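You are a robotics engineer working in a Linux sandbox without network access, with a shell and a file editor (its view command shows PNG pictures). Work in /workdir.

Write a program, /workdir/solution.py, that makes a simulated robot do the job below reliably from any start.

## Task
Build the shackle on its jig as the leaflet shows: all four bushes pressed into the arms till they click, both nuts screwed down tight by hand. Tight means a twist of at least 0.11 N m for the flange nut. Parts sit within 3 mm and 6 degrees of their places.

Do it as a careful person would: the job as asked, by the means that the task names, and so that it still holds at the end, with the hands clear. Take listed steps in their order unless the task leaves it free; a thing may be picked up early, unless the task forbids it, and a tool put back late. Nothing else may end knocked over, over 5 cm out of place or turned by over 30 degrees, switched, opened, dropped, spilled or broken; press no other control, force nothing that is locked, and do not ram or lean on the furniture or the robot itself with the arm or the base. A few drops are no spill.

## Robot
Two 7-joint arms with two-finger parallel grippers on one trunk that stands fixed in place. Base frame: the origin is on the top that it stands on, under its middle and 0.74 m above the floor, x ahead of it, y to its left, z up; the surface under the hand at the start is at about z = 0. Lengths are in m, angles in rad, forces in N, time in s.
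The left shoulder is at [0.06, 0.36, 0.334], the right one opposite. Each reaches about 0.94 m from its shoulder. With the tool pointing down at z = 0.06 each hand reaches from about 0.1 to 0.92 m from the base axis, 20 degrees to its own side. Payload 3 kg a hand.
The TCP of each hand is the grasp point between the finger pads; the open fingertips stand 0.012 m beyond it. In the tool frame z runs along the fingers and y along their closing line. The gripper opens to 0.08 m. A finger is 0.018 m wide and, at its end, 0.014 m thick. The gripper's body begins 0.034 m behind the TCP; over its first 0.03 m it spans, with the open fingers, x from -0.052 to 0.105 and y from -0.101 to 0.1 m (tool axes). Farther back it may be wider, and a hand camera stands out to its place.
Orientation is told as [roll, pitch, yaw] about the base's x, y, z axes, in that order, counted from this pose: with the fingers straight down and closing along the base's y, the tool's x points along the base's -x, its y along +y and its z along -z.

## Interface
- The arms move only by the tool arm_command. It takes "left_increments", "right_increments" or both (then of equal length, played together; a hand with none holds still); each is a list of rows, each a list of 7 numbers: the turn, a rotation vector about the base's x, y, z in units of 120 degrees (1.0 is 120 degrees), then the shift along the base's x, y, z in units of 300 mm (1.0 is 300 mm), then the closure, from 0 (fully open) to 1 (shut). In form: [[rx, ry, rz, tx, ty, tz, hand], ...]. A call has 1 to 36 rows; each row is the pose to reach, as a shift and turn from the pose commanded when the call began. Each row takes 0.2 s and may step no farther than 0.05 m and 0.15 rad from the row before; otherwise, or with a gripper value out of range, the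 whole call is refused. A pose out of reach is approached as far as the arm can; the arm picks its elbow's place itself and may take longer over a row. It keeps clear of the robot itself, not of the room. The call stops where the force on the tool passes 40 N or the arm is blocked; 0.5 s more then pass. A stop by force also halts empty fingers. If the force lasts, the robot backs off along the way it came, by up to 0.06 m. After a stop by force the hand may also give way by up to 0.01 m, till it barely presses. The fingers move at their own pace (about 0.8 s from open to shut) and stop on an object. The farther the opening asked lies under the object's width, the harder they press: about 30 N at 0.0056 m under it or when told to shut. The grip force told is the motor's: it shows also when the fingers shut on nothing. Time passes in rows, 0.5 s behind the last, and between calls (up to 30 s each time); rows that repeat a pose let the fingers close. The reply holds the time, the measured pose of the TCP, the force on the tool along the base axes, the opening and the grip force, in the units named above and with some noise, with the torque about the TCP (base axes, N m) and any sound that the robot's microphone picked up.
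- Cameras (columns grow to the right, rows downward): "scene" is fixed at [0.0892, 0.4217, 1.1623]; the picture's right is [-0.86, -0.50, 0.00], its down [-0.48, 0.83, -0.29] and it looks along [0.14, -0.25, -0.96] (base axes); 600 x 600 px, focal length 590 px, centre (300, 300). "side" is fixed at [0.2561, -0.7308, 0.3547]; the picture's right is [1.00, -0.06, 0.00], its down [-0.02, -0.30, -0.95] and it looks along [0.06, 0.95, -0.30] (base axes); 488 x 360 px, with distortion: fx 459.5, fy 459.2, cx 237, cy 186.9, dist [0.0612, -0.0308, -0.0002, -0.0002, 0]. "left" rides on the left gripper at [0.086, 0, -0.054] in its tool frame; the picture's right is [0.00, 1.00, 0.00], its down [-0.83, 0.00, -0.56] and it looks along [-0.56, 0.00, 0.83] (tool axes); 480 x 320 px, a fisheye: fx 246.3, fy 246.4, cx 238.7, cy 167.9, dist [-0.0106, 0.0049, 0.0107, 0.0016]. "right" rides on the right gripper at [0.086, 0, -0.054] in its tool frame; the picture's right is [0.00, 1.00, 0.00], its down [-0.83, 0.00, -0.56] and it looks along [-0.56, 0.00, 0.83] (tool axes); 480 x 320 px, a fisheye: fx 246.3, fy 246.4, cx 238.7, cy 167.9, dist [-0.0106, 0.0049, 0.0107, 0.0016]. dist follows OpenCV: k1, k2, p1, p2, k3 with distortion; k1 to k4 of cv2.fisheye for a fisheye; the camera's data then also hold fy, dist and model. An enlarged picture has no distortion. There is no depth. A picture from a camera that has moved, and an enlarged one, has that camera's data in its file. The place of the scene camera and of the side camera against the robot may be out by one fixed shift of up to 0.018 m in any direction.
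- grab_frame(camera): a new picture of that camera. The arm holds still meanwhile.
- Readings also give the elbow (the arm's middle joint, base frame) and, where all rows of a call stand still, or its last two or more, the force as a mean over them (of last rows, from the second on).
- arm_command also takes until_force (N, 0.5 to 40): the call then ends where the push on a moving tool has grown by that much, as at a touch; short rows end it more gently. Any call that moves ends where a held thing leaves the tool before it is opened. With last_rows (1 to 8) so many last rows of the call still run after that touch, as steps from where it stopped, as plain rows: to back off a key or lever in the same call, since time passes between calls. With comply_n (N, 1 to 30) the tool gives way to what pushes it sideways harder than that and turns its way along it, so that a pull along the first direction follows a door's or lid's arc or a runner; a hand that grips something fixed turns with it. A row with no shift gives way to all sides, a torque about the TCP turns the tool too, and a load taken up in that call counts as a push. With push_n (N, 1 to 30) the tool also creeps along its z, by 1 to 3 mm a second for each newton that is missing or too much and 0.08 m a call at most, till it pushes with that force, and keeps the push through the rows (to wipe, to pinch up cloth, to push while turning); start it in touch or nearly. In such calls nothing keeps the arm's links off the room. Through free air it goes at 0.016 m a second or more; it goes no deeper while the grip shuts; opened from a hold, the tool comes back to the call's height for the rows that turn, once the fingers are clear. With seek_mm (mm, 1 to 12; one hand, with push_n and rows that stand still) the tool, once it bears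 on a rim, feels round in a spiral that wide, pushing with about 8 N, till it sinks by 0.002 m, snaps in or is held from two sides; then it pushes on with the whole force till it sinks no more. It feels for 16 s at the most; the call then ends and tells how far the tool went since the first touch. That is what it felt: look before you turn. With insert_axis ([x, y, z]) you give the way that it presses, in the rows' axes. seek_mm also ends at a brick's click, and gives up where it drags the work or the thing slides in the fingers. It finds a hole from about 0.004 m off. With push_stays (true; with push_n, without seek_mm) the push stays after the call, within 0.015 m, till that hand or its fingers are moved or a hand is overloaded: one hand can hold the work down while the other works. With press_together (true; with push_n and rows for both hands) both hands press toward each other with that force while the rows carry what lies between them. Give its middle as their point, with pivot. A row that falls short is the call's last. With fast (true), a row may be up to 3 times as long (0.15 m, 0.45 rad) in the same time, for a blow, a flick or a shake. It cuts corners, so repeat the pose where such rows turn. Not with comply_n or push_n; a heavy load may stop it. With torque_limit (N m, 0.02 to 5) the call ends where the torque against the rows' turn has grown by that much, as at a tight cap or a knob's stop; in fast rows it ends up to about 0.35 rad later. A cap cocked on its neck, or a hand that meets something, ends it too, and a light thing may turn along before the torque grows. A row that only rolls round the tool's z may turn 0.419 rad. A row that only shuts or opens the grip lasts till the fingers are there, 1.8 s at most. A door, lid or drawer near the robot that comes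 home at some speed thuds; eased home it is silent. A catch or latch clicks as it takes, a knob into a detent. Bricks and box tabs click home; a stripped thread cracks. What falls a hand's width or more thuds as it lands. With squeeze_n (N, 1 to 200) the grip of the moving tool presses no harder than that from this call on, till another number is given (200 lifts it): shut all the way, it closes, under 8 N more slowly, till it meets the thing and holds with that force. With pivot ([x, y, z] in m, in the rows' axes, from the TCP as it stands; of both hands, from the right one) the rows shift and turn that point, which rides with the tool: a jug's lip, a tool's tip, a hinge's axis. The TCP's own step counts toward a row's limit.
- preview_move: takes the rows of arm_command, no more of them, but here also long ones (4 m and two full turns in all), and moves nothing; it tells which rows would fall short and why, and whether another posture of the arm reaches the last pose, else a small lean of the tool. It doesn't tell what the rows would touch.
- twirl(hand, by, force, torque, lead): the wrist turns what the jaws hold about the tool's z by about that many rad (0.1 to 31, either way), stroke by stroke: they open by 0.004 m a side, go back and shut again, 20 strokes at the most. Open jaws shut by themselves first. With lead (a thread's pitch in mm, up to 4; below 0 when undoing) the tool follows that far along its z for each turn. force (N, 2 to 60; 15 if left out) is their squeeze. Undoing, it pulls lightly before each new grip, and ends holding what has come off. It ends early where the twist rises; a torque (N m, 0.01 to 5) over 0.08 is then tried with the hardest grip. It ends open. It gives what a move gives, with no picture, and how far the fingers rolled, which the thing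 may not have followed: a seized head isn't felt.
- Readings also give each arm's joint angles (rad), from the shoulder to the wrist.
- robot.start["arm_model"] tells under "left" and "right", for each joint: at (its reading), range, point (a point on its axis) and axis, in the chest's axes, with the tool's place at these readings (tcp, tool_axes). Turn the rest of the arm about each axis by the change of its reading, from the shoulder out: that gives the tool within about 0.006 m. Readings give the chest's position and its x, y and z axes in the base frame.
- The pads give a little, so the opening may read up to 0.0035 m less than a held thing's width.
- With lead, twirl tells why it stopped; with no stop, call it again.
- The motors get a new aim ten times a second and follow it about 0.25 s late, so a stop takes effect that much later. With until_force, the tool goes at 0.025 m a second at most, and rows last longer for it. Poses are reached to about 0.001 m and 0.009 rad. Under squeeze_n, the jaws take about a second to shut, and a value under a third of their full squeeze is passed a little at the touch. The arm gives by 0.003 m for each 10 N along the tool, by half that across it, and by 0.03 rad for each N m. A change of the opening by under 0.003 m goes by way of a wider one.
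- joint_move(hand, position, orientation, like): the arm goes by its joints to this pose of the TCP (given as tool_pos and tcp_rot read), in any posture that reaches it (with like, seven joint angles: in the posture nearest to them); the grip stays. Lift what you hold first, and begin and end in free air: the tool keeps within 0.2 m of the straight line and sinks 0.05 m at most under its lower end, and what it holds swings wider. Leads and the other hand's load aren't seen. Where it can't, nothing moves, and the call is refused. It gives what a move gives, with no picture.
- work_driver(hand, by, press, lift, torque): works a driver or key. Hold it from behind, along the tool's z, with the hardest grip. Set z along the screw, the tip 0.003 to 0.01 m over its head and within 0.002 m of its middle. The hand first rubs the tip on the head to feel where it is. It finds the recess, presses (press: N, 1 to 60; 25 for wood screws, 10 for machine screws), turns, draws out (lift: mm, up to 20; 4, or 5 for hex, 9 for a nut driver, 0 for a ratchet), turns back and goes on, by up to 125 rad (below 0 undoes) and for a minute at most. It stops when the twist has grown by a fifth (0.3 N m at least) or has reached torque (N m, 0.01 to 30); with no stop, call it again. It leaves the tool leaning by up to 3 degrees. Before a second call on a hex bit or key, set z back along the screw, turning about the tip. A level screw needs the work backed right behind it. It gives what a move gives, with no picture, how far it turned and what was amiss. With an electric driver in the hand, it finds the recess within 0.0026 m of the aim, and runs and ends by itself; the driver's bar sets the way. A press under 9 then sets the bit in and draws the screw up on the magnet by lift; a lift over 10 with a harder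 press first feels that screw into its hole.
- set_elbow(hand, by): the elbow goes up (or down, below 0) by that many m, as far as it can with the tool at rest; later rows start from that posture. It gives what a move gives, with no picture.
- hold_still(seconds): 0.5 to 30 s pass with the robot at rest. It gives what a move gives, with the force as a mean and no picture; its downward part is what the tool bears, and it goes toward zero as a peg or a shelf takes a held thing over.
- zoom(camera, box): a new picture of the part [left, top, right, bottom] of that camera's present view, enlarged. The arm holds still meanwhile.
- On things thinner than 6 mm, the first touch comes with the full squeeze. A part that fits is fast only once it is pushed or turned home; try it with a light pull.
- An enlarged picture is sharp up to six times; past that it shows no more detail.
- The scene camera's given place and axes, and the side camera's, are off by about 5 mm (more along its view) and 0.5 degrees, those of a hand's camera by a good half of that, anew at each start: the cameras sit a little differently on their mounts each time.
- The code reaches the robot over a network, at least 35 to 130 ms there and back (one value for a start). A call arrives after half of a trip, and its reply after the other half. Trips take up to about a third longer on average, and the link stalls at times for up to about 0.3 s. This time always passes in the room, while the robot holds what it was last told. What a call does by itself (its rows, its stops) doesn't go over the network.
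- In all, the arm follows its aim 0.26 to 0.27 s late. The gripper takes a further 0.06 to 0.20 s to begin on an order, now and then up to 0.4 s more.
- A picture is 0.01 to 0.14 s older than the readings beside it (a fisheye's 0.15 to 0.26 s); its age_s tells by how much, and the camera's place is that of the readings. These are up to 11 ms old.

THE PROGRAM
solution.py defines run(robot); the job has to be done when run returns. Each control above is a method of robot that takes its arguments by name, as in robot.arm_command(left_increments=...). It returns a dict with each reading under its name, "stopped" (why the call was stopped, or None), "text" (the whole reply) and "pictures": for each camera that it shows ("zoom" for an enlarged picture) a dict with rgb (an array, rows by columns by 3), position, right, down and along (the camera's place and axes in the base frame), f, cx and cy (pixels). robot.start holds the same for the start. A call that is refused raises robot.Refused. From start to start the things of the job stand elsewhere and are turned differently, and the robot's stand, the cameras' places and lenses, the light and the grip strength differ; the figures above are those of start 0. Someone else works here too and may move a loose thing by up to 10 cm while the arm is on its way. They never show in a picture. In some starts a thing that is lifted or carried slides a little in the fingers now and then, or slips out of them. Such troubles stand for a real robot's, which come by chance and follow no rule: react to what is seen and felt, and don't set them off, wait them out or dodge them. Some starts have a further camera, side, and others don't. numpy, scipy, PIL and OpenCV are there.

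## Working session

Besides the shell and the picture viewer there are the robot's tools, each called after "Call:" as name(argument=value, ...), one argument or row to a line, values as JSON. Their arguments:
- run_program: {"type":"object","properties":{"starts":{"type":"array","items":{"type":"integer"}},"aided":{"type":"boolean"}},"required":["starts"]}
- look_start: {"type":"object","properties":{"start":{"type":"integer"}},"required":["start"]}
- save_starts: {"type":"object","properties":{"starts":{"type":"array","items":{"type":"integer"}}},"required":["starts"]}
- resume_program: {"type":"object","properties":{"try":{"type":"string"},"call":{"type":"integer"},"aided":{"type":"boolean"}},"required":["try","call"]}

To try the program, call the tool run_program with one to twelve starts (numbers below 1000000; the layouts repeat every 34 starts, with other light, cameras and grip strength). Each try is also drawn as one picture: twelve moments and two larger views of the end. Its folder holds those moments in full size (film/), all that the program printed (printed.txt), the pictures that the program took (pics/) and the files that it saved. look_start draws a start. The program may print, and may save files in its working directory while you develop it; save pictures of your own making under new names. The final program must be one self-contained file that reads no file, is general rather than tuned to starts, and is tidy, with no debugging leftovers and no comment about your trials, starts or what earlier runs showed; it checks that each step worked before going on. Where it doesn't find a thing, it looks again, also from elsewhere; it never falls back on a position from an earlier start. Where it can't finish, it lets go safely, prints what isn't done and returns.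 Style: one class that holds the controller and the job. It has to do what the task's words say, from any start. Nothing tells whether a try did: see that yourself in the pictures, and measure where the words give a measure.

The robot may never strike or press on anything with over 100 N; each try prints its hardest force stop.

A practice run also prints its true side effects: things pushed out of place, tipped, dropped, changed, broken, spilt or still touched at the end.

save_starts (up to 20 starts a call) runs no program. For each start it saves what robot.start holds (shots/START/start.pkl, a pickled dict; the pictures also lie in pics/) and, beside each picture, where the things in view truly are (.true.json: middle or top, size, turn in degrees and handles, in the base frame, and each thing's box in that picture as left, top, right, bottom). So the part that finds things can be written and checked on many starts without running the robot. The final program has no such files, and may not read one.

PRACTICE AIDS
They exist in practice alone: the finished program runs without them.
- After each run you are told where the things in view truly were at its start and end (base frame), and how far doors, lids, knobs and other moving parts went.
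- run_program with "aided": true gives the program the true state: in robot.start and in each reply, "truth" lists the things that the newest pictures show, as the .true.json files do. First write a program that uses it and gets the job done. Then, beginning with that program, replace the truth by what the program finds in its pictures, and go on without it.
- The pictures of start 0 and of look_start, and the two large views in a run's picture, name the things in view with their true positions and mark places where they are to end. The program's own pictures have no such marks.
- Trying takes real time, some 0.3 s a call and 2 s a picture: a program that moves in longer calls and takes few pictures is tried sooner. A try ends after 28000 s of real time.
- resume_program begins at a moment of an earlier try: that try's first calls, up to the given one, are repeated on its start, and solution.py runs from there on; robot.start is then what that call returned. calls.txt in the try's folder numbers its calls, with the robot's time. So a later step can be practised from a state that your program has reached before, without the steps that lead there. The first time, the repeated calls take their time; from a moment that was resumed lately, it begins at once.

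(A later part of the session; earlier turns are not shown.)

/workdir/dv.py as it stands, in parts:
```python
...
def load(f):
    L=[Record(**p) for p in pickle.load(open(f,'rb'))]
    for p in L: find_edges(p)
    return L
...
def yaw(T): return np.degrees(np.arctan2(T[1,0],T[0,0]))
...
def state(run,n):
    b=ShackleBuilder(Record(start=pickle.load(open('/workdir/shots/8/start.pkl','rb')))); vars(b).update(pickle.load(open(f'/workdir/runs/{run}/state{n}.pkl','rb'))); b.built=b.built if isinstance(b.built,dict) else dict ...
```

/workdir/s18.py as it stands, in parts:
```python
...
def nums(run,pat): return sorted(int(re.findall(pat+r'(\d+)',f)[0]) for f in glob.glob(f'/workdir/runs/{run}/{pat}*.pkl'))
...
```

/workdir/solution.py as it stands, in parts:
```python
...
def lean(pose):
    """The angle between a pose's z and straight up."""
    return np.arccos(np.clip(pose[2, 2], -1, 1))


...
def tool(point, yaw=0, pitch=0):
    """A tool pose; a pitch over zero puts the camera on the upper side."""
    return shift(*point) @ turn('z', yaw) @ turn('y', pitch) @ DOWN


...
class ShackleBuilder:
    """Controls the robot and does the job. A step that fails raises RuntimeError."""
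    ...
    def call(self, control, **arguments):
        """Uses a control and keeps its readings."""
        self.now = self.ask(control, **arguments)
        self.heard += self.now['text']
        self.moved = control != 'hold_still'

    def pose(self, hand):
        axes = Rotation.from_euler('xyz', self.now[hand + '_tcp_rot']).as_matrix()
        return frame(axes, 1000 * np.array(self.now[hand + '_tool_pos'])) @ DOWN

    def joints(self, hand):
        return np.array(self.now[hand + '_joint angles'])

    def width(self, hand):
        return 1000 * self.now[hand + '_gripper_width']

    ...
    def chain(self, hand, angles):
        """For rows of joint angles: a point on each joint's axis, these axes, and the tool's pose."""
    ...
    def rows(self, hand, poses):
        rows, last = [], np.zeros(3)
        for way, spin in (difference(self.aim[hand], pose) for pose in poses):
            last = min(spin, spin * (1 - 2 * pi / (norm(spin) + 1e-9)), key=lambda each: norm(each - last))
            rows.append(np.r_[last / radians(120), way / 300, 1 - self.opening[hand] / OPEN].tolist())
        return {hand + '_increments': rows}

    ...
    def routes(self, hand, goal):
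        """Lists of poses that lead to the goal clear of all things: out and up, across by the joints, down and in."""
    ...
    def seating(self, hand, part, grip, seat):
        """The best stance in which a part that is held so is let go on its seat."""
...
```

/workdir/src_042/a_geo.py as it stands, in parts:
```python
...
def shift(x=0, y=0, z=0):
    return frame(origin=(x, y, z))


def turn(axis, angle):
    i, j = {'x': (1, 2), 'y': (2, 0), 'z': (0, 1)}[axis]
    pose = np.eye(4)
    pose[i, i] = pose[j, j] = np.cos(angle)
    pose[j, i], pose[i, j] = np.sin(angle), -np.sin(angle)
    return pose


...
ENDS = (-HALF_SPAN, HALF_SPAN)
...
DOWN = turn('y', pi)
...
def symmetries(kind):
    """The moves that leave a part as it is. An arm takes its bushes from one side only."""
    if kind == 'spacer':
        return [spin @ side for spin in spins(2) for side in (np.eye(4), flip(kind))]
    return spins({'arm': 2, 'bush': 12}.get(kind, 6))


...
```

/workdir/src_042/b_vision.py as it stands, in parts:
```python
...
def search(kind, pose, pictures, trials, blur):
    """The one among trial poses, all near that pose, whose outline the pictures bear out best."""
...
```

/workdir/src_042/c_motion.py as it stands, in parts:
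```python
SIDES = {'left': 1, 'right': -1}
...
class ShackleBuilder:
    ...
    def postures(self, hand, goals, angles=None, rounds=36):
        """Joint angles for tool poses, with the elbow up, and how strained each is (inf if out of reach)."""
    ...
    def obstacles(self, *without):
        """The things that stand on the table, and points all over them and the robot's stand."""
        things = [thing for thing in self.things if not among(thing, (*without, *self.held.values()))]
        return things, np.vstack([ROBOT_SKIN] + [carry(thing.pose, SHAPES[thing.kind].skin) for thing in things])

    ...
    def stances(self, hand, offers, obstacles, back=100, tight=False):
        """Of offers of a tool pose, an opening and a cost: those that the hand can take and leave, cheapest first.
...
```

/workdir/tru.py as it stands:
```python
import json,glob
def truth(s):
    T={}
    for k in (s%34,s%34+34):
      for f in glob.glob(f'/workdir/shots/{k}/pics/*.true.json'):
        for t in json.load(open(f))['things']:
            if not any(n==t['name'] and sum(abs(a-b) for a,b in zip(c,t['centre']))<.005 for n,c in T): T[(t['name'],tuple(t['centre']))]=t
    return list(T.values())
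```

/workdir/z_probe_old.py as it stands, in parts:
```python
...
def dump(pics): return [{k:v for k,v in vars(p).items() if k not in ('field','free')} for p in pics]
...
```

```bash
cd /workdir; awk '{print $4}' runs/045_start236/calls.txt | uniq -c | awk '{n+=$1; if (n>600) printf "%s:%sx%s ", n, substr($2,1,4), $1}'; echo; python - <<'EOF'
import glob,cv2,numpy as np,json
fs=sorted(glob.glob('/workdir/runs/045_start236/pics/*.png'),key=lambda f:int(f.split('/')[-1].split('_')[0]))
ims=[]
for f in fs[-75:]:
    j=json.load(open(f[:-4]+'.json')); p=np.array(j['position'])*1000
    if p[2]>400: continue
    print(f.split('/')[-1][:-9],p.round(),np.round(j['along'],2),end=' | ')
    im=cv2.resize(cv2.imread(f),(220,220),interpolation=cv2.INTER_AREA); cv2.putText(im,f.split('/')[-1][:-9],(5,20),0,0.7,(0,255,255),2); ims.append(im)
while len(ims)%7: ims.append(0*ims[0])
cv2.imwrite('/workdir/v/a.png',np.vstack([np.hstack(ims[i:i+7]) for i in range(0,len(ims),7)]))
EOF
```

```text
800:prevx241 802:arm_x2 803:holdx1 804:zoomx1 808:arm_x4 809:prevx1 810:arm_x1 811:holdx1 812:zoomx1 813:prevx1 814:arm_x1 815:holdx1 816:zoomx1 817:prevx1 821:arm_x4 822:prevx1 824:arm_x2 825:holdx1 826:zoomx1 830:arm_x4 831:prevx1 832:arm_x1 833:holdx1 834:zoomx1 835:prevx1 836:arm_x1 837:holdx1 838:zoomx1 839:prevx1 843:arm_x4 844:prevx1 846:arm_x2 847:holdx1 848:zoomx1 852:arm_x4 853:prevx1 854:arm_x1 855:holdx1 856:zoomx1 857:prevx1 858:arm_x1 859:holdx1 860:zoomx1 861:prevx1 865:arm_x4 866:prevx1 868:arm_x2 869:holdx1 870:zoomx1 874:arm_x4 875:prevx1 877:arm_x2 878:holdx1 879:zoomx1 880:prevx1 882:arm_x2 883:holdx1 884:zoomx1 885:prevx1 891:arm_x6 892:prevx1 894:arm_x2 895:holdx1 896:zoomx1 900:arm_x4 901:prevx1 902:arm_x1 903:holdx1 904:zoomx1 905:prevx1 906:arm_x1 907:holdx1 908:zoomx1 909:prevx1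 913:arm_x4 914:prevx1 916:arm_x2 917:holdx1 918:zoomx1 922:arm_x4 923:prevx1 924:arm_x1 925:holdx1 926:zoomx1 927:prevx1 928:arm_x1 929:holdx1 930:zoomx1 931:prevx1 935:arm_x4 936:prevx1 937:arm_x1 938:holdx1 939:zoomx1 943:arm_x4 944:prevx1 946:arm_x2 947:holdx1 948:zoomx1 949:prevx1 951:arm_x2 952:holdx1 953:zoomx1 954:prevx1 962:arm_x8 963:prevx1 965:arm_x2 966:holdx1 967:zoomx1 971:arm_x4 972:prevx1 973:arm_x1 974:holdx1 975:zoomx1 976:prevx1 977:arm_x1 978:holdx1 979:zoomx1 980:prevx1 984:arm_x4 985:prevx1 987:arm_x2 988:holdx1 989:zoomx1 993:arm_x4 994:prevx1 995:arm_x1 996:holdx1 997:zoomx1 998:prevx1 999:arm_x1 1000:holdx1 1001:zoomx1 1002:prevx1 1006:arm_x4 1007:prevx1 1008:arm_x1 1009:holdx1 1010:zoomx1 1014:arm_x4 1015:prevx1 1016:arm_x1 1017:holdx1 1018:zoomx1 1019:prevx1 1020:arm_x1 1021:holdx1 1022:zoomx1 1023:prevx1 1027:arm_x4 1028:prevx1 1030:arm_x2 1031:holdx1 1032:zoomx1 1036:arm_x4 1037:prevx1 1039:arm_x2 1040:holdx1 1041:zoomx1 1042:prevx1 1044:arm_x2 1045:holdx1 1046:zoomx1 1047:prevx1 1053:arm_x6 1054:prevx1 1056:arm_x2 1057:holdx1 1058:zoomx1 1062:arm_x4 1063:prevx1 1064:arm_x1 1065:holdx1 1066:zoomx1 1067:prevx1 1068:arm_x1 1069:holdx1 1070:zoomx1 1071:prevx1 1075:arm_x4 1076:prevx1 1078:arm_x2 1079:holdx1 1080:zoomx1 1084:arm_x4 1085:prevx1 1086:arm_x1 1087:holdx1 1088:zoomx1 1089:prevx1 1091:arm_x2 1092:holdx1 1093:zoomx1 1094:prevx1 1100:arm_x6 1101:prevx1 1103:arm_x2 1104:holdx1 1105:zoomx1 1109:arm_x4 1110:prevx1 1111:arm_x1 1112:holdx1 1113:zoomx1 1114:prevx1 1115:arm_x1 1116:holdx1 1117:zoomx1 1118:prevx1 1122:arm_x4 1123:prevx1 1125:arm_x2 1126:holdx1 1127:zoomx1 1131:arm_x4 1132:prevx1 1133:arm_x1 1134:holdx1 1135:zoomx1 1136:prevx1 1137:arm_x1 1138:holdx1 1139:zoomx1 1140:prevx1 1144:arm_x4 1145:prevx1 1147:arm_x2 1148:holdx1 1149:zoomx1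 1153:arm_x4 1154:prevx1 1156:arm_x2 1157:holdx1 1158:zoomx1 1159:prevx1 1160:arm_x1 1161:holdx1 1162:zoomx1 1163:prevx1 1167:arm_x4 1168:prevx1 1169:arm_x1 1170:holdx1 1171:zoomx1 1175:arm_x4 1176:prevx1 1177:arm_x1 1178:holdx1 1179:zoomx1 1180:prevx1 1181:arm_x1 1182:holdx1 1183:zoomx1 1184:prevx1 1188:arm_x4 1189:prevx1 1190:arm_x1 1191:holdx1 1192:zoomx1 1196:arm_x4 1197:prevx1 1198:arm_x1 1199:holdx1 1200:zoomx1 1201:prevx1 1202:arm_x1 1203:holdx1 1204:zoomx1 1205:prevx1 1209:arm_x4 1210:prevx1 1213:arm_x3 1214:holdx1 1215:zoomx1 1219:arm_x4 1220:prevx1 1221:arm_x1 1222:holdx1 1223:zoomx1 1224:prevx1 1226:arm_x2 1227:holdx1 1228:zoomx1 1229:prevx1 1237:arm_x8 1238:prevx1 1240:arm_x2 1241:holdx1 1242:zoomx1 1246:arm_x4 1247:prevx1 1249:arm_x2 1250:holdx1 1251:zoomx1 1252:prevx1 1253:arm_x1 1254:holdx1 1255:zoomx1 1256:prevx1 1262:arm_x6 1263:prevx1 1264:arm_x1 1265:holdx1 1266:zoomx1 1270:arm_x4 1271:prevx1 1272:arm_x1 1273:holdx1 1274:zoomx1 1275:prevx1 1276:arm_x1 1277:holdx1 1278:zoomx1 1279:prevx1 1283:arm_x4 1284:prevx1 1286:arm_x2 1287:holdx1 1288:zoomx1 1292:arm_x4 1293:prevx1 1294:arm_x1 1295:holdx1 1296:zoomx1 1297:prevx1 1298:arm_x1 1299:holdx1 1300:zoomx1 1301:prevx1 1305:arm_x4 1306:prevx1 1308:arm_x2 1309:holdx1 1310:zoomx1 1314:arm_x4 1315:prevx1 1316:arm_x1 1317:holdx1 1318:zoomx1 1319:prevx1 1320:arm_x1 1321:holdx1 1322:zoomx1 1323:prevx1 1327:arm_x4 1328:prevx1 1330:arm_x2 1331:holdx1 1332:zoomx1 1336:arm_x4 1337:prevx1 1339:arm_x2 1340:prevx1 1341:arm_x1 
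597 [361. 206. 184.] [-0.01 -0.56 -0.83] | 602 [358. 207. 123.] [ 0.01 -0.56 -0.83] | 856 [495.  30.  85.] [-0.56 -0.   -0.83] | 864 [496.  31. 173.] [-0.56 -0.   -0.83] | 868 [496.  31. 112.] [-0.56 -0.   -0.83] | 879 [323.  31.  86.] [ 0.56 -0.   -0.83] | 887 [322.  30. 172.] [ 0.56 -0.   -0.83] | 891 [324.  32. 112.] [ 0.56 -0.   -0.83] | 901 [496.  30.  86.] [-0.56 -0.   -0.83] | 910 [495.  28. 172.] [-0.56  0.   -0.83] | 914 [495.  30. 110.] [-0.56  0.01 -0.83] | 924 [323.  30.  85.] [ 0.56 -0.   -0.83] | 933 [324.  31. 172.] [ 0.56 -0.   -0.83] | 939 [324.  31. 112.] [ 0.56 -0.   -0.83] | 951 [496.  31.  86.] [-0.56 -0.   -0.83] | 959 [495.  29. 172.] [-0.56  0.   -0.83] | 963 [495.  30. 113.] [-0.56  0.   -0.83] | 974 [323.  29.  86.] [ 0.56 -0.   -0.83] | 982 [323.  31. 171.] [ 0.56 -0.   -0.83] | 986 [323.  31. 113.] [ 0.57  0.   -0.82] | 995 [324.  30.  86.] [ 0.56 -0.   -0.83] | 1004 [322.  32. 172.] [ 0.56 -0.01 -0.83] | 1009 [324.  30. 112.] [ 0.56 -0.   -0.83] | 1024 [496.  30.  85.] [-0.56  0.   -0.83] | 1032 [494.  30. 173.] [-0.56  0.   -0.83] | 1036 [494.  30. 111.] [-0.56  0.01 -0.83] | 1046 [323.  31.  85.] [ 0.56 -0.   -0.83] | 1055 [323.  30. 171.] [ 0.57 -0.   -0.82] | 1059 [323.  31. 113.] [ 0.56 -0.   -0.83] | 1068 [322.  30.  86.] [ 0.57 -0.   -0.82] | 1076 [323.  29. 170.] [ 0.56  0.   -0.83] | 1080 [324.  30. 112.] [ 0.56 -0.   -0.83] | 1090 [323.  31.  87.] [ 0.56 -0.   -0.83] | 1100 [324.  30. 173.] [ 0.56 -0.   -0.83] | 1105 [324.  32. 112.] [ 0.56  0.   -0.83] | 1117 [496.  31.  87.] [-0.56  0.01 -0.83] | 1125 [495.  29. 172.] [-0.56  0.   -0.83] | 1129 [494.  28. 113.] [-0.56  0.   -0.83] | 1140 [496.  30.  87.] [-0.56  0.   -0.83] | 1148 [495.  29. 172.] [-0.56  0.   -0.83] | 1153 [496.  31. 112.] [-0.56 -0.   -0.83] | 1165 [325.  31.  87.]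 [ 0.56 -0.   -0.83] | 1173 [323.  31. 173.] [ 0.56 -0.   -0.83] | 1177 [323.  32. 111.] [ 0.56 -0.   -0.83] | 1188 [496.  31.  85.] [-0.56 -0.01 -0.83] | 1196 [496.  30. 172.] [-0.56  0.01 -0.83] | 1200 [495.  28. 113.] [-0.56  0.   -0.83] | 1210 [324.  30.  87.] [ 0.56 -0.   -0.83] | 1219 [323.  30. 172.] [ 0.56  0.   -0.83] | 1223 [323.  32. 111.] [ 0.56  0.   -0.83] | 1232 [323.  30.  85.] [ 0.56  0.   -0.83] | 1241 [323.  31. 173.] [ 0.56  0.   -0.83] | 1245 [324.  29. 112.] [ 0.56  0.   -0.83] | 1254 [324.  32.  87.] [ 0.56  0.   -0.83] | 1262 [322.  30. 172.] [ 0.56  0.   -0.83] | 1266 [324.  29. 111.] [ 0.56  0.01 -0.83] | 1277 [496.  31.  86.] [-0.56  0.   -0.83] | 1286 [496.  30. 173.] [-0.56  0.   -0.83] | 1291 [497.  30. 112.] [-0.56  0.   -0.83] | 1305 [324.  30.  86.] [ 0.57  0.   -0.82] | 1314 [323.  30. 172.] [ 0.56  0.   -0.83] | 1318 [323.  30. 112.] [ 0.57  0.   -0.82] | 1329 [323.  32.  86.] [ 0.56 -0.   -0.83] | 1337 [324.  30. 174.] [ 0.56 -0.   -0.83] | 1342 [324.  31. 111.] [ 0.56 -0.01 -0.83] | 1352 [495.  30.  86.] [-0.56 -0.   -0.83] | 1360 [496.  29. 171.] [-0.56  0.01 -0.83] | 1364 [495.  30. 113.] [-0.56  0.01 -0.83] | 1374 [324.  30.  85.] [ 0.56 -0.   -0.83] | 1382 [324.  31. 171.] [ 0.57 -0.   -0.82] | 1386 [324.  31. 111.] [ 0.56 -0.   -0.83] | 1397 [496.  31.  86.] [-0.56  0.   -0.83] | 
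```

View /workdir/v/a.png

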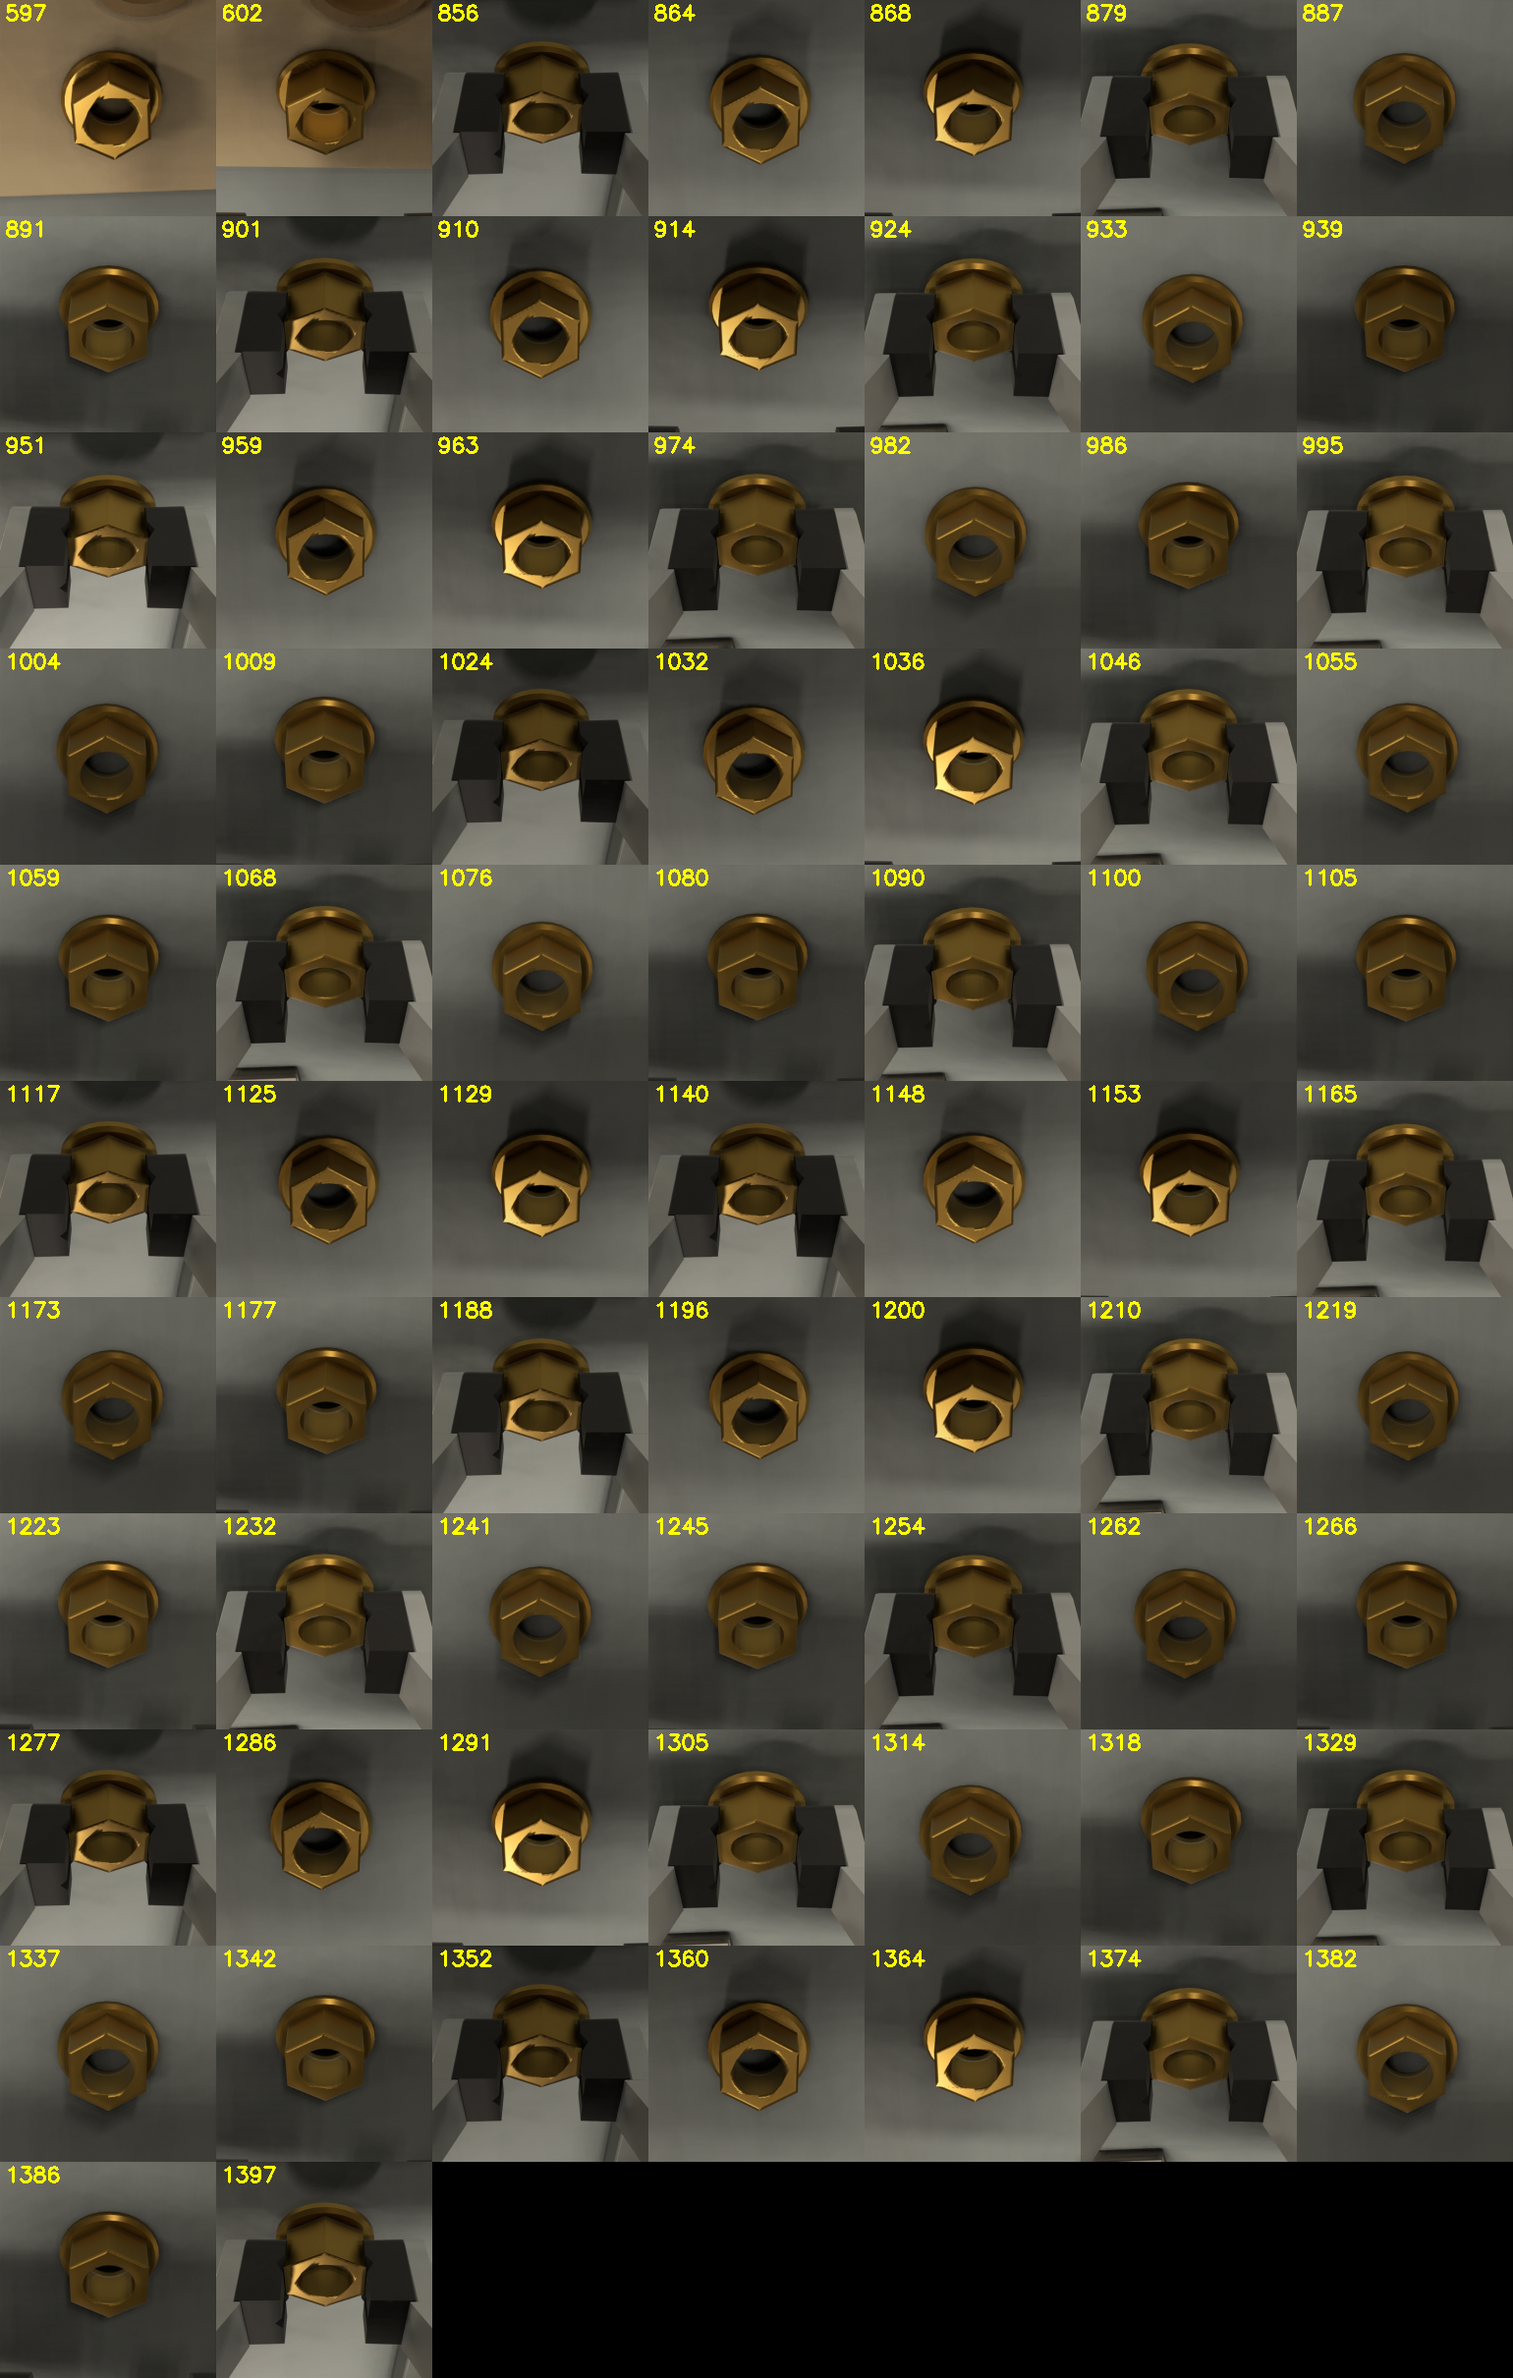

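```bash
cd /workdir && sed -n 553,562p runs/045_start236/calls.txt; grep checkpoint runs/038_start100/log.txt | tr '\n' ' '; sed -n 20,40p dv.py; cat > s40.py <<'EOF'
from s18 import *
run='038_start100'
for n in nums(run,'state'):
    b=state(run,n)
    if len(b.built)==9: break
print(n,b.jig[:3,3],yaw(b.jig))
nut=[t for t in b.things if t.kind=='nut'][0]
g=Record(grasp=shift(z=17)@turn('z',pi/2)@DOWN,width=19)
for x in ENDS:
    seat=b.jig@shift(x,0,90)
    for h in SIDES:
        offers=[Record(pose=seat@s@g.grasp,opening=29,cost=0) for s in symmetries('nut')]
        print(seat[:3,3],h,[(round(yaw(s.pose)),round(s.cost,2),s.angles) for s in b.stances(h,offers,b.obstacles(nut),50)][:2], b.postures(h,[o.pose for o in offers])[1])
EOF
python s40.py
```

```text
553 834.7 s preview_move
554 835.7 s arm_command
555 838.1 s arm_command
556 839.3 s arm_command
557 840.3 s arm_command
558 840.8 s preview_move
559 844.1 s arm_command
560 844.4 s preview_move
561 844.6 s preview_move
562 844.8 s preview_move
checkpoint 102 checkpoint 119 checkpoint 138 checkpoint 169 checkpoint 187 checkpoint 205 checkpoint 218 checkpoint 297 checkpoint 318 checkpoint 332 checkpoint 350 checkpoint 365 checkpoint 377 checkpoint 395 checkpoint 408 checkpoint 423 checkpoint 442 checkpoint 526 checkpoint 543 checkpoint 560 checkpoint 571 checkpoint 582 checkpoint 598 checkpoint 609 def yaw(T): return np.degrees(np.arctan2(T[1,0],T[0,0]))
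def pic(run,n):
    d=pickle.load(open(f'/workdir/runs/{run}/pic{n}.pkl','rb')); p=Record(**d); p.rgb=cv2.imdecode(p.png,1); find_edges(p); p.things=[Record(**t) for t in p.things]; return p
def state(run,n):
    b=ShackleBuilder(Record(start=pickle.load(open('/workdir/shots/8/start.pkl','rb')))); vars(b).update(pickle.load(open(f'/workdir/runs/{run}/state{n}.pkl','rb'))); b.built=b.built if isinstance(b.built,dict) else dict(enumerate(b.built)); return b
543 [ 300.05 -100.15   -0.  ] 89.94269759710532
[ 300.   -155.15   90.  ] left [(-60, np.float64(0.41), array([ 1.13,  0.41,  0.  ,  2.15,  0.  ,  0.58, -3.05])), (60, np.float64(0.41), array([ 1.13,  0.41,  0.  ,  2.15,  0.  ,  0.58, -0.96]))] [0.   0.   0.   0.   1.41 0.  ]
[ 300.   -155.15   90.  ] right [] [inf inf inf inf inf inf]
[300.11 -45.15  90.  ] left [(120, np.float64(0.14), array([ 1.04,  0.21,  0.  ,  2.5 ,  0.  ,  0.44, -0.01])), (0, np.float64(0.14), array([ 1.04,  0.21,  0.  ,  2.5 ,  0.  ,  0.44, -2.11]))] [0.   0.   0.   0.   1.27 0.  ]
[300.11 -45.15  90.  ] right [(0, np.float64(0.14), array([ 0.92,  0.05, -0.  ,  2.74, -0.  ,  0.35, -2.22])), (-60, np.float64(0.14), array([ 0.92,  0.05, -0.  ,  2.74, -0.  ,  0.35, -1.17]))] [0.   0.06 0.86 0.   0.   0.  ]
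```

```bash
cd /workdir && cat src/[a-e]_*.py > solution.py && cat >> solution.py <<'EOF'


def run(robot):
    import pickle
    np.set_printoptions(precision=2, suppress=True, linewidth=200)
    b = ShackleBuilder(Record(start=pickle.load(open('/workdir/shots/8/start.pkl', 'rb'))))
    vars(b).update(pickle.load(open('/workdir/runs/038_start100/state543.pkl', 'rb')))
    b.built = dict(enumerate(b.built)); b.robot = robot; b.now = robot.start
    b.aim = {h: b.pose(h) for h in SIDES}
    def tell():
        for h in SIDES: print(h, b.pose(h)[:3, 3], b.joints(h), b.now[h + '_elbow'], b.width(h))
    tell()
    nut = max((t for t in b.things if t.kind == 'nut'), key=lambda t: t.pose[1, 3])
    nut.grasp, nut.width = shift(z=17) @ turn('z', pi / 2) @ DOWN, 19
    b.held['left'] = nut; b.opening = {'left': 0, 'right': min(80, b.width('right'))}
    def probe():
        st = b.seating('left', nut, nut, b.jig @ shift(-55, 0, 90))
        for r in islice(b.routes('left', shift(z=42) @ st.pose), 0, 12, 11):
            print(len(r), robot.preview_move(**b.rows('left', [*r, st.pose]))['text'][:260])
    probe()
    pickle.dump({k: v for k, v in vars(b).items() if k not in ('robot', 'lookouts')}, open('state559.pkl', 'wb'))
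    b.call('set_elbow', hand='right', by=0.3); tell(); probe()
    b.call('set_elbow', hand='left', by=0.3); tell(); probe()
EOF
```

```text
(no output)
```

Call:
resume_program(
  try="045_start236",
  call=559,
)

```text
start 236: the program ran to its end; ended at 855 s after 8 calls; force stops 0; side effects: sh nut0 is still touched; picture: runs/046_start236/film.png
truly, at the start (base frame, m): shackle arm middle [0.438, 0.206, 0.027], turned -90.0 degrees; shackle arm middle [0.397, -0.36, 0.027], turned -90.0 degrees; shackle bolt middle [0.455, -0.093, 0.046], turned -175.0 degrees; shackle bolt middle [0.188, 0.183, 0.01], turned 83.0 degrees; twin spacer middle [0.416, -0.186, 0.011], turned 143.0 degrees; flanged bush middle [0.201, 0.304, 0.01], turned -4.0 degrees; flanged bush middle [0.182, 0.218, 0.01], turned -30.0 degrees; flanged bush middle [0.184, -0.402, 0.01], turned 22.0 degrees; flanged bush middle [0.329, -0.495, 0.01], turned -153.0 degrees; flange nut middle [0.336, 0.103, 0.019], turned 5.0 degrees; flange nut middle [0.277, -0.253, 0.019], turned 67.0 degrees; leaflet middle [0.631, -0.184, 0.133], turned -85.0 degrees; spacer kit board middle [0.325, -0.36, 0.01], turned -90.0 degrees; bolt kit board middle [0.366, 0.205, 0.01], turned -90.0 degrees
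truly, at the end (base frame, m): shackle arm middle [0.3, -0.1, 0.075], turned -90.0 degrees; shackle arm middle [0.3, -0.1, 0.031], turned -90.0 degrees; shackle bolt middle [0.3, -0.155, 0.058], turned 90.0 degrees; shackle bolt middle [0.3, -0.045, 0.058], turned -90.0 degrees; twin spacer middle [0.3, -0.099, 0.057], turned 90.0 degrees; flanged bush middle [0.3, -0.045, 0.036], turned 60.0 degrees; flanged bush middle [0.301, -0.155, 0.08], turned 90.0 degrees; flanged bush middle [0.3, -0.045, 0.08], turned 88.0 degrees; flanged bush middle [0.3, -0.155, 0.036], turned -28.0 degrees; flange nut middle [0.346, -0.106, 0.168], turned 27.0 degrees; flange nut middle [0.277, -0.253, 0.019], turned 67.0 degrees; leaflet middle [0.631, -0.184, 0.133], turned -85.0 degrees; spacer kit board middle [0.325, -0.36, 0.01], turned -90.0 degrees; bolt kit board middle [0.366, 0.205, 0.01], turned -90.0 degrees
left [ 343.4 -106.2  178.4] [ 2.86 -1.16 -1.59  2.2  -1.46  1.38  0.81] [0.3624, 0.3615, 0.46] 18.5
right [ 139.2 -821.8  399. ] [-1.29 -0.28 -0.1   2.2  -0.03  1.22 -0.38] [0.0488, -0.3557, 0.6605] 39.9
21 left hand would fall short: row 15, 16, 17, 18, 19, 20, 21, 22 (row 15: joint 1 at its end (1 is at the shoulder); short by 0.014 m and 0.105 rad; another posture of the arm reaches the last pose)
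22 left hand would fall short: row 16, 17, 18, 19, 20, 21, 22, 23 (row 16: joint 1 at its end (1 is at the shoulder); short by 0.023 m and 0.192 rad; another posture of the arm reaches the last pose)
left [ 343.3 -106.1  178.4] [ 2.86 -1.16 -1.6   2.2  -1.46  1.38  0.81] [0.3624, 0.3615, 0.46] 18.5
right [ 139.2 -821.8  398.9] [-1.29 -0.28 -0.1   2.2  -0.03  1.22 -0.38] [0.0488, -0.3557, 0.6605] 39.9
21 left hand would fall short: row 15, 16, 17, 18, 19, 20, 21, 22 (row 15: joint 1 at its end (1 is at the shoulder); short by 0.014 m and 0.105 rad; another posture of the arm reaches the last pose)
22 left hand would fall short: row 16, 17, 18, 19, 20, 21, 22, 23 (row 16: joint 1 at its end (1 is at the shoulder); short by 0.023 m and 0.192 rad; another posture of the arm reaches the last pose)
left [ 343.5 -105.9  178.2] [ 2.86 -1.15 -1.6   2.2  -1.45  1.37  0.8 ] [0.3637, 0.3628, 0.4646] 18.5
right [ 139.2 -821.8  398.9] [-1.29 -0.28 -0.1   2.2  -0.03  1.22 -0.38] [0.0488, -0.3557, 0.6605] 39.9
21 left hand would fall short: row 15, 16, 17, 18, 19, 20, 21, 22 (row 15: joint 1 at its end (1 is at the shoulder); short by 0.014 m and 0.105 rad; another posture of the arm reaches the last pose)
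22 left hand would fall short: row 16, 17, 18, 19, 20, 21, 22, 23 (row 16: joint 1 at its end (1 is at the shoulder); short by 0.023 m and 0.192 rad; another posture of the arm reaches the last pose)
```

```bash
cd /workdir && cp solution.py probe46.py && cp final_042.py solution.py && cat > s41.py <<'EOF'
from s18 import *
b=state('046_start236',559); h='left'
print(b.links[h]['range'])
rest=tool((380,300,420))
U=b.postures(h,[b.pose(h),rest]); print(U, b.joints(h))
A=b.postures(h,[rest],b.joints(h)[None],10); print(A)
P=b.chain(h,np.linspace(A[0][0],U[0][1],7)); print([(T[:3,3].round(),round(np.degrees(lean(T@DOWN)))) for T in P[2]])
D=[]
for run in sorted(os.listdir('runs')):
    if run[:3] not in('037','038','041'): continue
    for n in nums(run,'state'):
        d=pickle.load(open(f'runs/{run}/state{n}.pkl','rb')); b.now=d['now']
        for h in SIDES:
            u,s=b.postures(h,[b.pose(h)]); e=np.abs(b.joints(h)-u[0])[:3].max(); D.append(e)
            if e>0.9: print(run,n,h,b.joints(h),u[0],s)
print(np.histogram(D,(0,.1,.3,.5,.7,.9,1.2,9))[0])
EOF
python s41.py | cut -c1-330 | tail -40
```

```text
041_start186 830 left [-0.16  1.33  1.61  2.06 -1.34  1.49 -1.77] [ 1.12  0.22  0.    2.17  0.    0.75 -2.54] [0.]
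041_start186 881 left [-2.66  1.54  2.19  2.08 -1.21  2.09  0.52] [-1.4  -0.29  0.    2.21 -0.    1.22 -0.4 ] [0.]
041_start186 946 left [-2.8   1.32  2.1   2.09 -1.07  1.88  0.44] [-1.4  -0.28 -0.    2.2   0.    1.23 -0.4 ] [0.]
041_start186 998 left [ 0.52  0.98  1.06  2.31 -2.13  1.58 -0.64] [ 1.65  0.53 -0.08  2.25 -1.69  0.87 -0.43] [0.42]
041_start194 92 right [-0.02 -0.78 -1.07  2.15 -0.67  1.46  0.15] [-1.4  -0.28  0.    2.2  -0.    1.22 -0.4 ] [0.]
041_start194 146 left [-0.3  -0.53 -0.93  2.19 -0.43  1.32 -0.04] [-1.4  -0.29 -0.    2.2   0.    1.22 -0.4 ] [0.]
041_start194 211 left [-0.18 -0.62 -1.    2.18 -0.53  1.35  0.03] [-1.4  -0.29  0.    2.21 -0.    1.22 -0.4 ] [0.]
041_start194 242 left [-0.18 -0.62 -1.    2.18 -0.53  1.35  0.03] [-1.4  -0.29  0.    2.21 -0.    1.22 -0.4 ] [0.]
041_start194 268 left [ 2.09  0.03 -1.25  2.89  0.1   0.24 -0.83] [ 0.81  0.01 -0.    2.89 -0.01  0.24 -0.75] [0.44]
041_start194 387 right [-2.79  1.35  2.11  2.1  -1.08  1.9   0.45] [-1.4  -0.29  0.    2.21 -0.    1.22 -0.39] [0.]
041_start194 410 right [-0.26  1.31  1.52  2.19 -1.39  1.39  0.34] [ 1.1   0.23 -0.    2.3  -0.01  0.61 -0.47] [0.]
041_start194 421 right [-0.24  1.33  1.45  2.19 -1.44  1.34  0.34] [ 1.1   0.31 -0.    2.3  -0.    0.53 -0.47] [0.]
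041_start194 484 right [-1.92  0.9   2.    2.1  -0.59  2.1   0.38] [-0.3  -0.24  0.    2.17 -0.17  1.79 -0.28] [0.04]
041_start194 619 right [-0.02  1.14  1.38  1.98 -1.18  1.42  0.27] [ 1.14  0.38 -0.01  2.08 -0.1   0.85 -0.37] [0.02]
041_start194 653 right [-0.51  1.14  1.64  2.38 -1.22  1.31  0.26] [ 1.03 -0.01  0.    2.48  0.    0.67 -0.55] [0.]
041_start194 687 right [-0.13  1.14  1.51  2.04 -1.2   1.33  0.28] [ 1.13  0.24 -0.    2.14 -0.    0.76 -0.44] [0.]
041_start194 750 right [-1.89  0.94  2.    2.09 -0.6   2.13  0.41] [-0.3  -0.24  0.    2.16 -0.17  1.79 -0.29] [0.04]
041_start194 807 right [-2.79  1.35  2.12  2.1  -1.09  1.91  0.46] [-1.4  -0.29  0.    2.21 -0.    1.22 -0.4 ] [0.]
041_start194 874 right [-1.92  1.    2.04  2.3  -0.55  2.01  0.56] [-0.19 -0.35  0.    2.37 -0.11  1.71 -0.17] [0.02]
041_start197 163 left [-0.49 -0.41 -0.79  2.18 -0.3   1.28 -0.15] [-1.4  -0.27  0.    2.19 -0.    1.24 -0.39] [0.]
041_start197 191 left [-0.49 -0.4  -0.79  2.17 -0.3   1.28 -0.15] [-1.4  -0.27  0.    2.19 -0.    1.24 -0.39] [0.]
041_start197 202 left [-0.49 -0.4  -0.79  2.17 -0.3   1.28 -0.15] [-1.4  -0.27  0.    2.19 -0.    1.24 -0.39] [0.]
041_start197 274 left [-0.34 -0.5  -0.9   2.19 -0.4   1.3  -0.07] [-1.4  -0.29  0.    2.21  0.    1.22 -0.4 ] [0.]
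041_start197 310 left [-0.34 -0.5  -0.9   2.19 -0.4   1.3  -0.07] [-1.4  -0.29  0.    2.21  0.    1.22 -0.4 ] [0.]
041_start197 343 left [-0.34 -0.5  -0.9   2.19 -0.4   1.3  -0.07] [-1.4  -0.29  0.    2.21  0.    1.22 -0.4 ] [0.]
041_start197 493 left [-0.12  1.31  1.59  2.02 -1.33  1.47 -1.77] [ 1.13  0.25  0.    2.13  0.    0.76 -2.52] [0.]
041_start197 735 left [-0.12 -0.67 -1.03  2.16 -0.57  1.41  0.07] [-1.4  -0.29  0.    2.2  -0.    1.24 -0.4 ] [0.]
041_start199 96 right [ 0.   -0.81 -1.07  2.16 -0.7   1.48  0.17] [-1.4  -0.29  0.    2.21 -0.    1.22 -0.4 ] [0.]
041_start199 166 left [-0.38 -0.48 -0.87  2.19 -0.38  1.29 -0.08] [-1.4  -0.29  0.    2.21 -0.    1.22 -0.4 ] [0.]
041_start199 201 right [-0.1  -0.69 -1.04  2.16 -0.59  1.41  0.08] [-1.4  -0.28 -0.    2.2   0.    1.23 -0.4 ] [0.]
041_start199 234 left [-1.22  0.7   0.83  2.91  1.36  0.84 -0.14] [-0.18  0.43  0.01  2.9   1.62  1.39 -0.19] [0.85]
041_start199 234 right [-0.1  -0.69 -1.04  2.16 -0.59  1.41  0.08] [-1.4  -0.28 -0.    2.2   0.    1.23 -0.4 ] [0.]
041_start199 257 left [-0.16 -0.37  1.1   2.81  0.36  0.68 -0.99] [ 0.82 -0.19  0.    2.82 -0.19  0.65 -0.59] [0.14]
041_start199 257 right [-0.1  -0.69 -1.04  2.16 -0.58  1.41  0.08] [-1.4  -0.28 -0.    2.2   0.    1.23 -0.4 ] [0.]
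041_start199 268 left [-0.88 -0.11  1.76  2.81  0.03  0.43 -0.73] [ 0.81  0.02 -0.    2.81 -0.25  0.44 -0.52] [0.12]
041_start199 268 right [-0.1  -0.69 -1.04  2.16 -0.58  1.41  0.08] [-1.4  -0.28 -0.    2.2   0.    1.23 -0.4 ] [0.]
041_start199 301 right [-0.11 -0.68 -1.04  2.16 -0.58  1.41  0.08] [-1.4  -0.28 -0.    2.2   0.    1.23 -0.4 ] [0.]
041_start199 1161 left [-0.48 -0.43 -0.8   2.19 -0.32  1.28 -0.13] [-1.39 -0.29  0.    2.2  -0.    1.23 -0.39] [0.]
041_start199 1227 left [-0.46 -0.44 -0.81  2.19 -0.33  1.28 -0.13] [-1.4  -0.29  0.    2.21 -0.    1.23 -0.4 ] [0.]
[ 89 219 194 205 181 183 191]
```

```bash
cd /workdir && python s41.py | cut -c1-420 | head -11; python - <<'EOF'
import glob,re,collections
for f in sorted(glob.glob('/workdir/runs/0[34]*/texts.txt')):
    if f.split('/')[3][:3] not in ('037','038','039','040','041'): continue
    run=[]; out=[]
    for l in list(open(f))+['']:
        if 'preview_move' in l and 'would fall' in l:
            m=re.search(r'\(row \d+: ([^;(]*)',l); run.append((m.group(1).strip() if m else '?')+('+' if 'another posture' in l else ''))
        else:
            if len(run)>=40: out.append((len(run),collections.Counter(run).most_common(2)))
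            run=[]
    if out: print(f.split('/')[3],out[:3])
EOF
```

```text
[[-2.86  2.86]
 [-1.73  1.73]
 [-2.86  2.86]
 [ 0.1   3.04]
 [-2.86  2.86]
 [-0.58  3.12]
 [-3.65  2.08]]
(array([[ 1.06,  0.18, -0.02,  2.3 , -0.34,  0.57,  0.22],
       [ 0.19, -0.75,  0.  ,  2.52, -0.  ,  1.37,  0.19]]), array([0.08, 0.  ])) [ 2.86 -1.16 -1.59  2.2  -1.46  1.38  0.81]
(array([[ 1.59, -1.37, -0.78,  2.43, -0.81,  1.89,  1.08]]), array([0.94]))
[(array([380., 300., 420.]), 0), (array([359., 317., 452.]), 3), (array([342., 320., 471.]), 5), (array([335., 312., 477.]), 5), (array([340., 303., 469.]), 4), (array([357., 297., 450.]), 3), (array([380., 300., 420.]), 0)]
037_start84 [(40, [('the arm would meet the other arm+', 40)])]
038_start101 [(108, [('joint 1 at its end+', 108)])]
038_start97 [(40, [('the arm would meet the other arm+', 40)])]
040_start141 [(70, [('the arm would meet the other arm+', 70)])]
040_start143 [(40, [("the arm would meet the robot's body", 37), ('the arm would meet the other arm', 3)])]
040_start155 [(82, [("the arm would meet the robot's body", 82)]), (40, [("the arm would meet the robot's body", 40)]), (40, [("the arm would meet the robot's body", 40)])]
041_start141 [(40, [('the arm would meet the other arm+', 40)])]
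041_start172 [(40, [('the arm would meet the other arm+', 40)])]
041_start186 [(40, [('joint 3, 7 at its end+', 38), ('joint 7 at its end+', 2)]), (40, [('the arm would meet the other arm+', 40)])]Traceback (most recent call last):
  File "/workdir/s41.py", line 15, in <module>
    if e>0.9: print(run,n,h,b.joints(h),u[0],s)
              ~~~~~^^^^^^^^^^^^^^^^^^^^^^^^^^^^
BrokenPipeError: [Errno 32] Broken pipe
```

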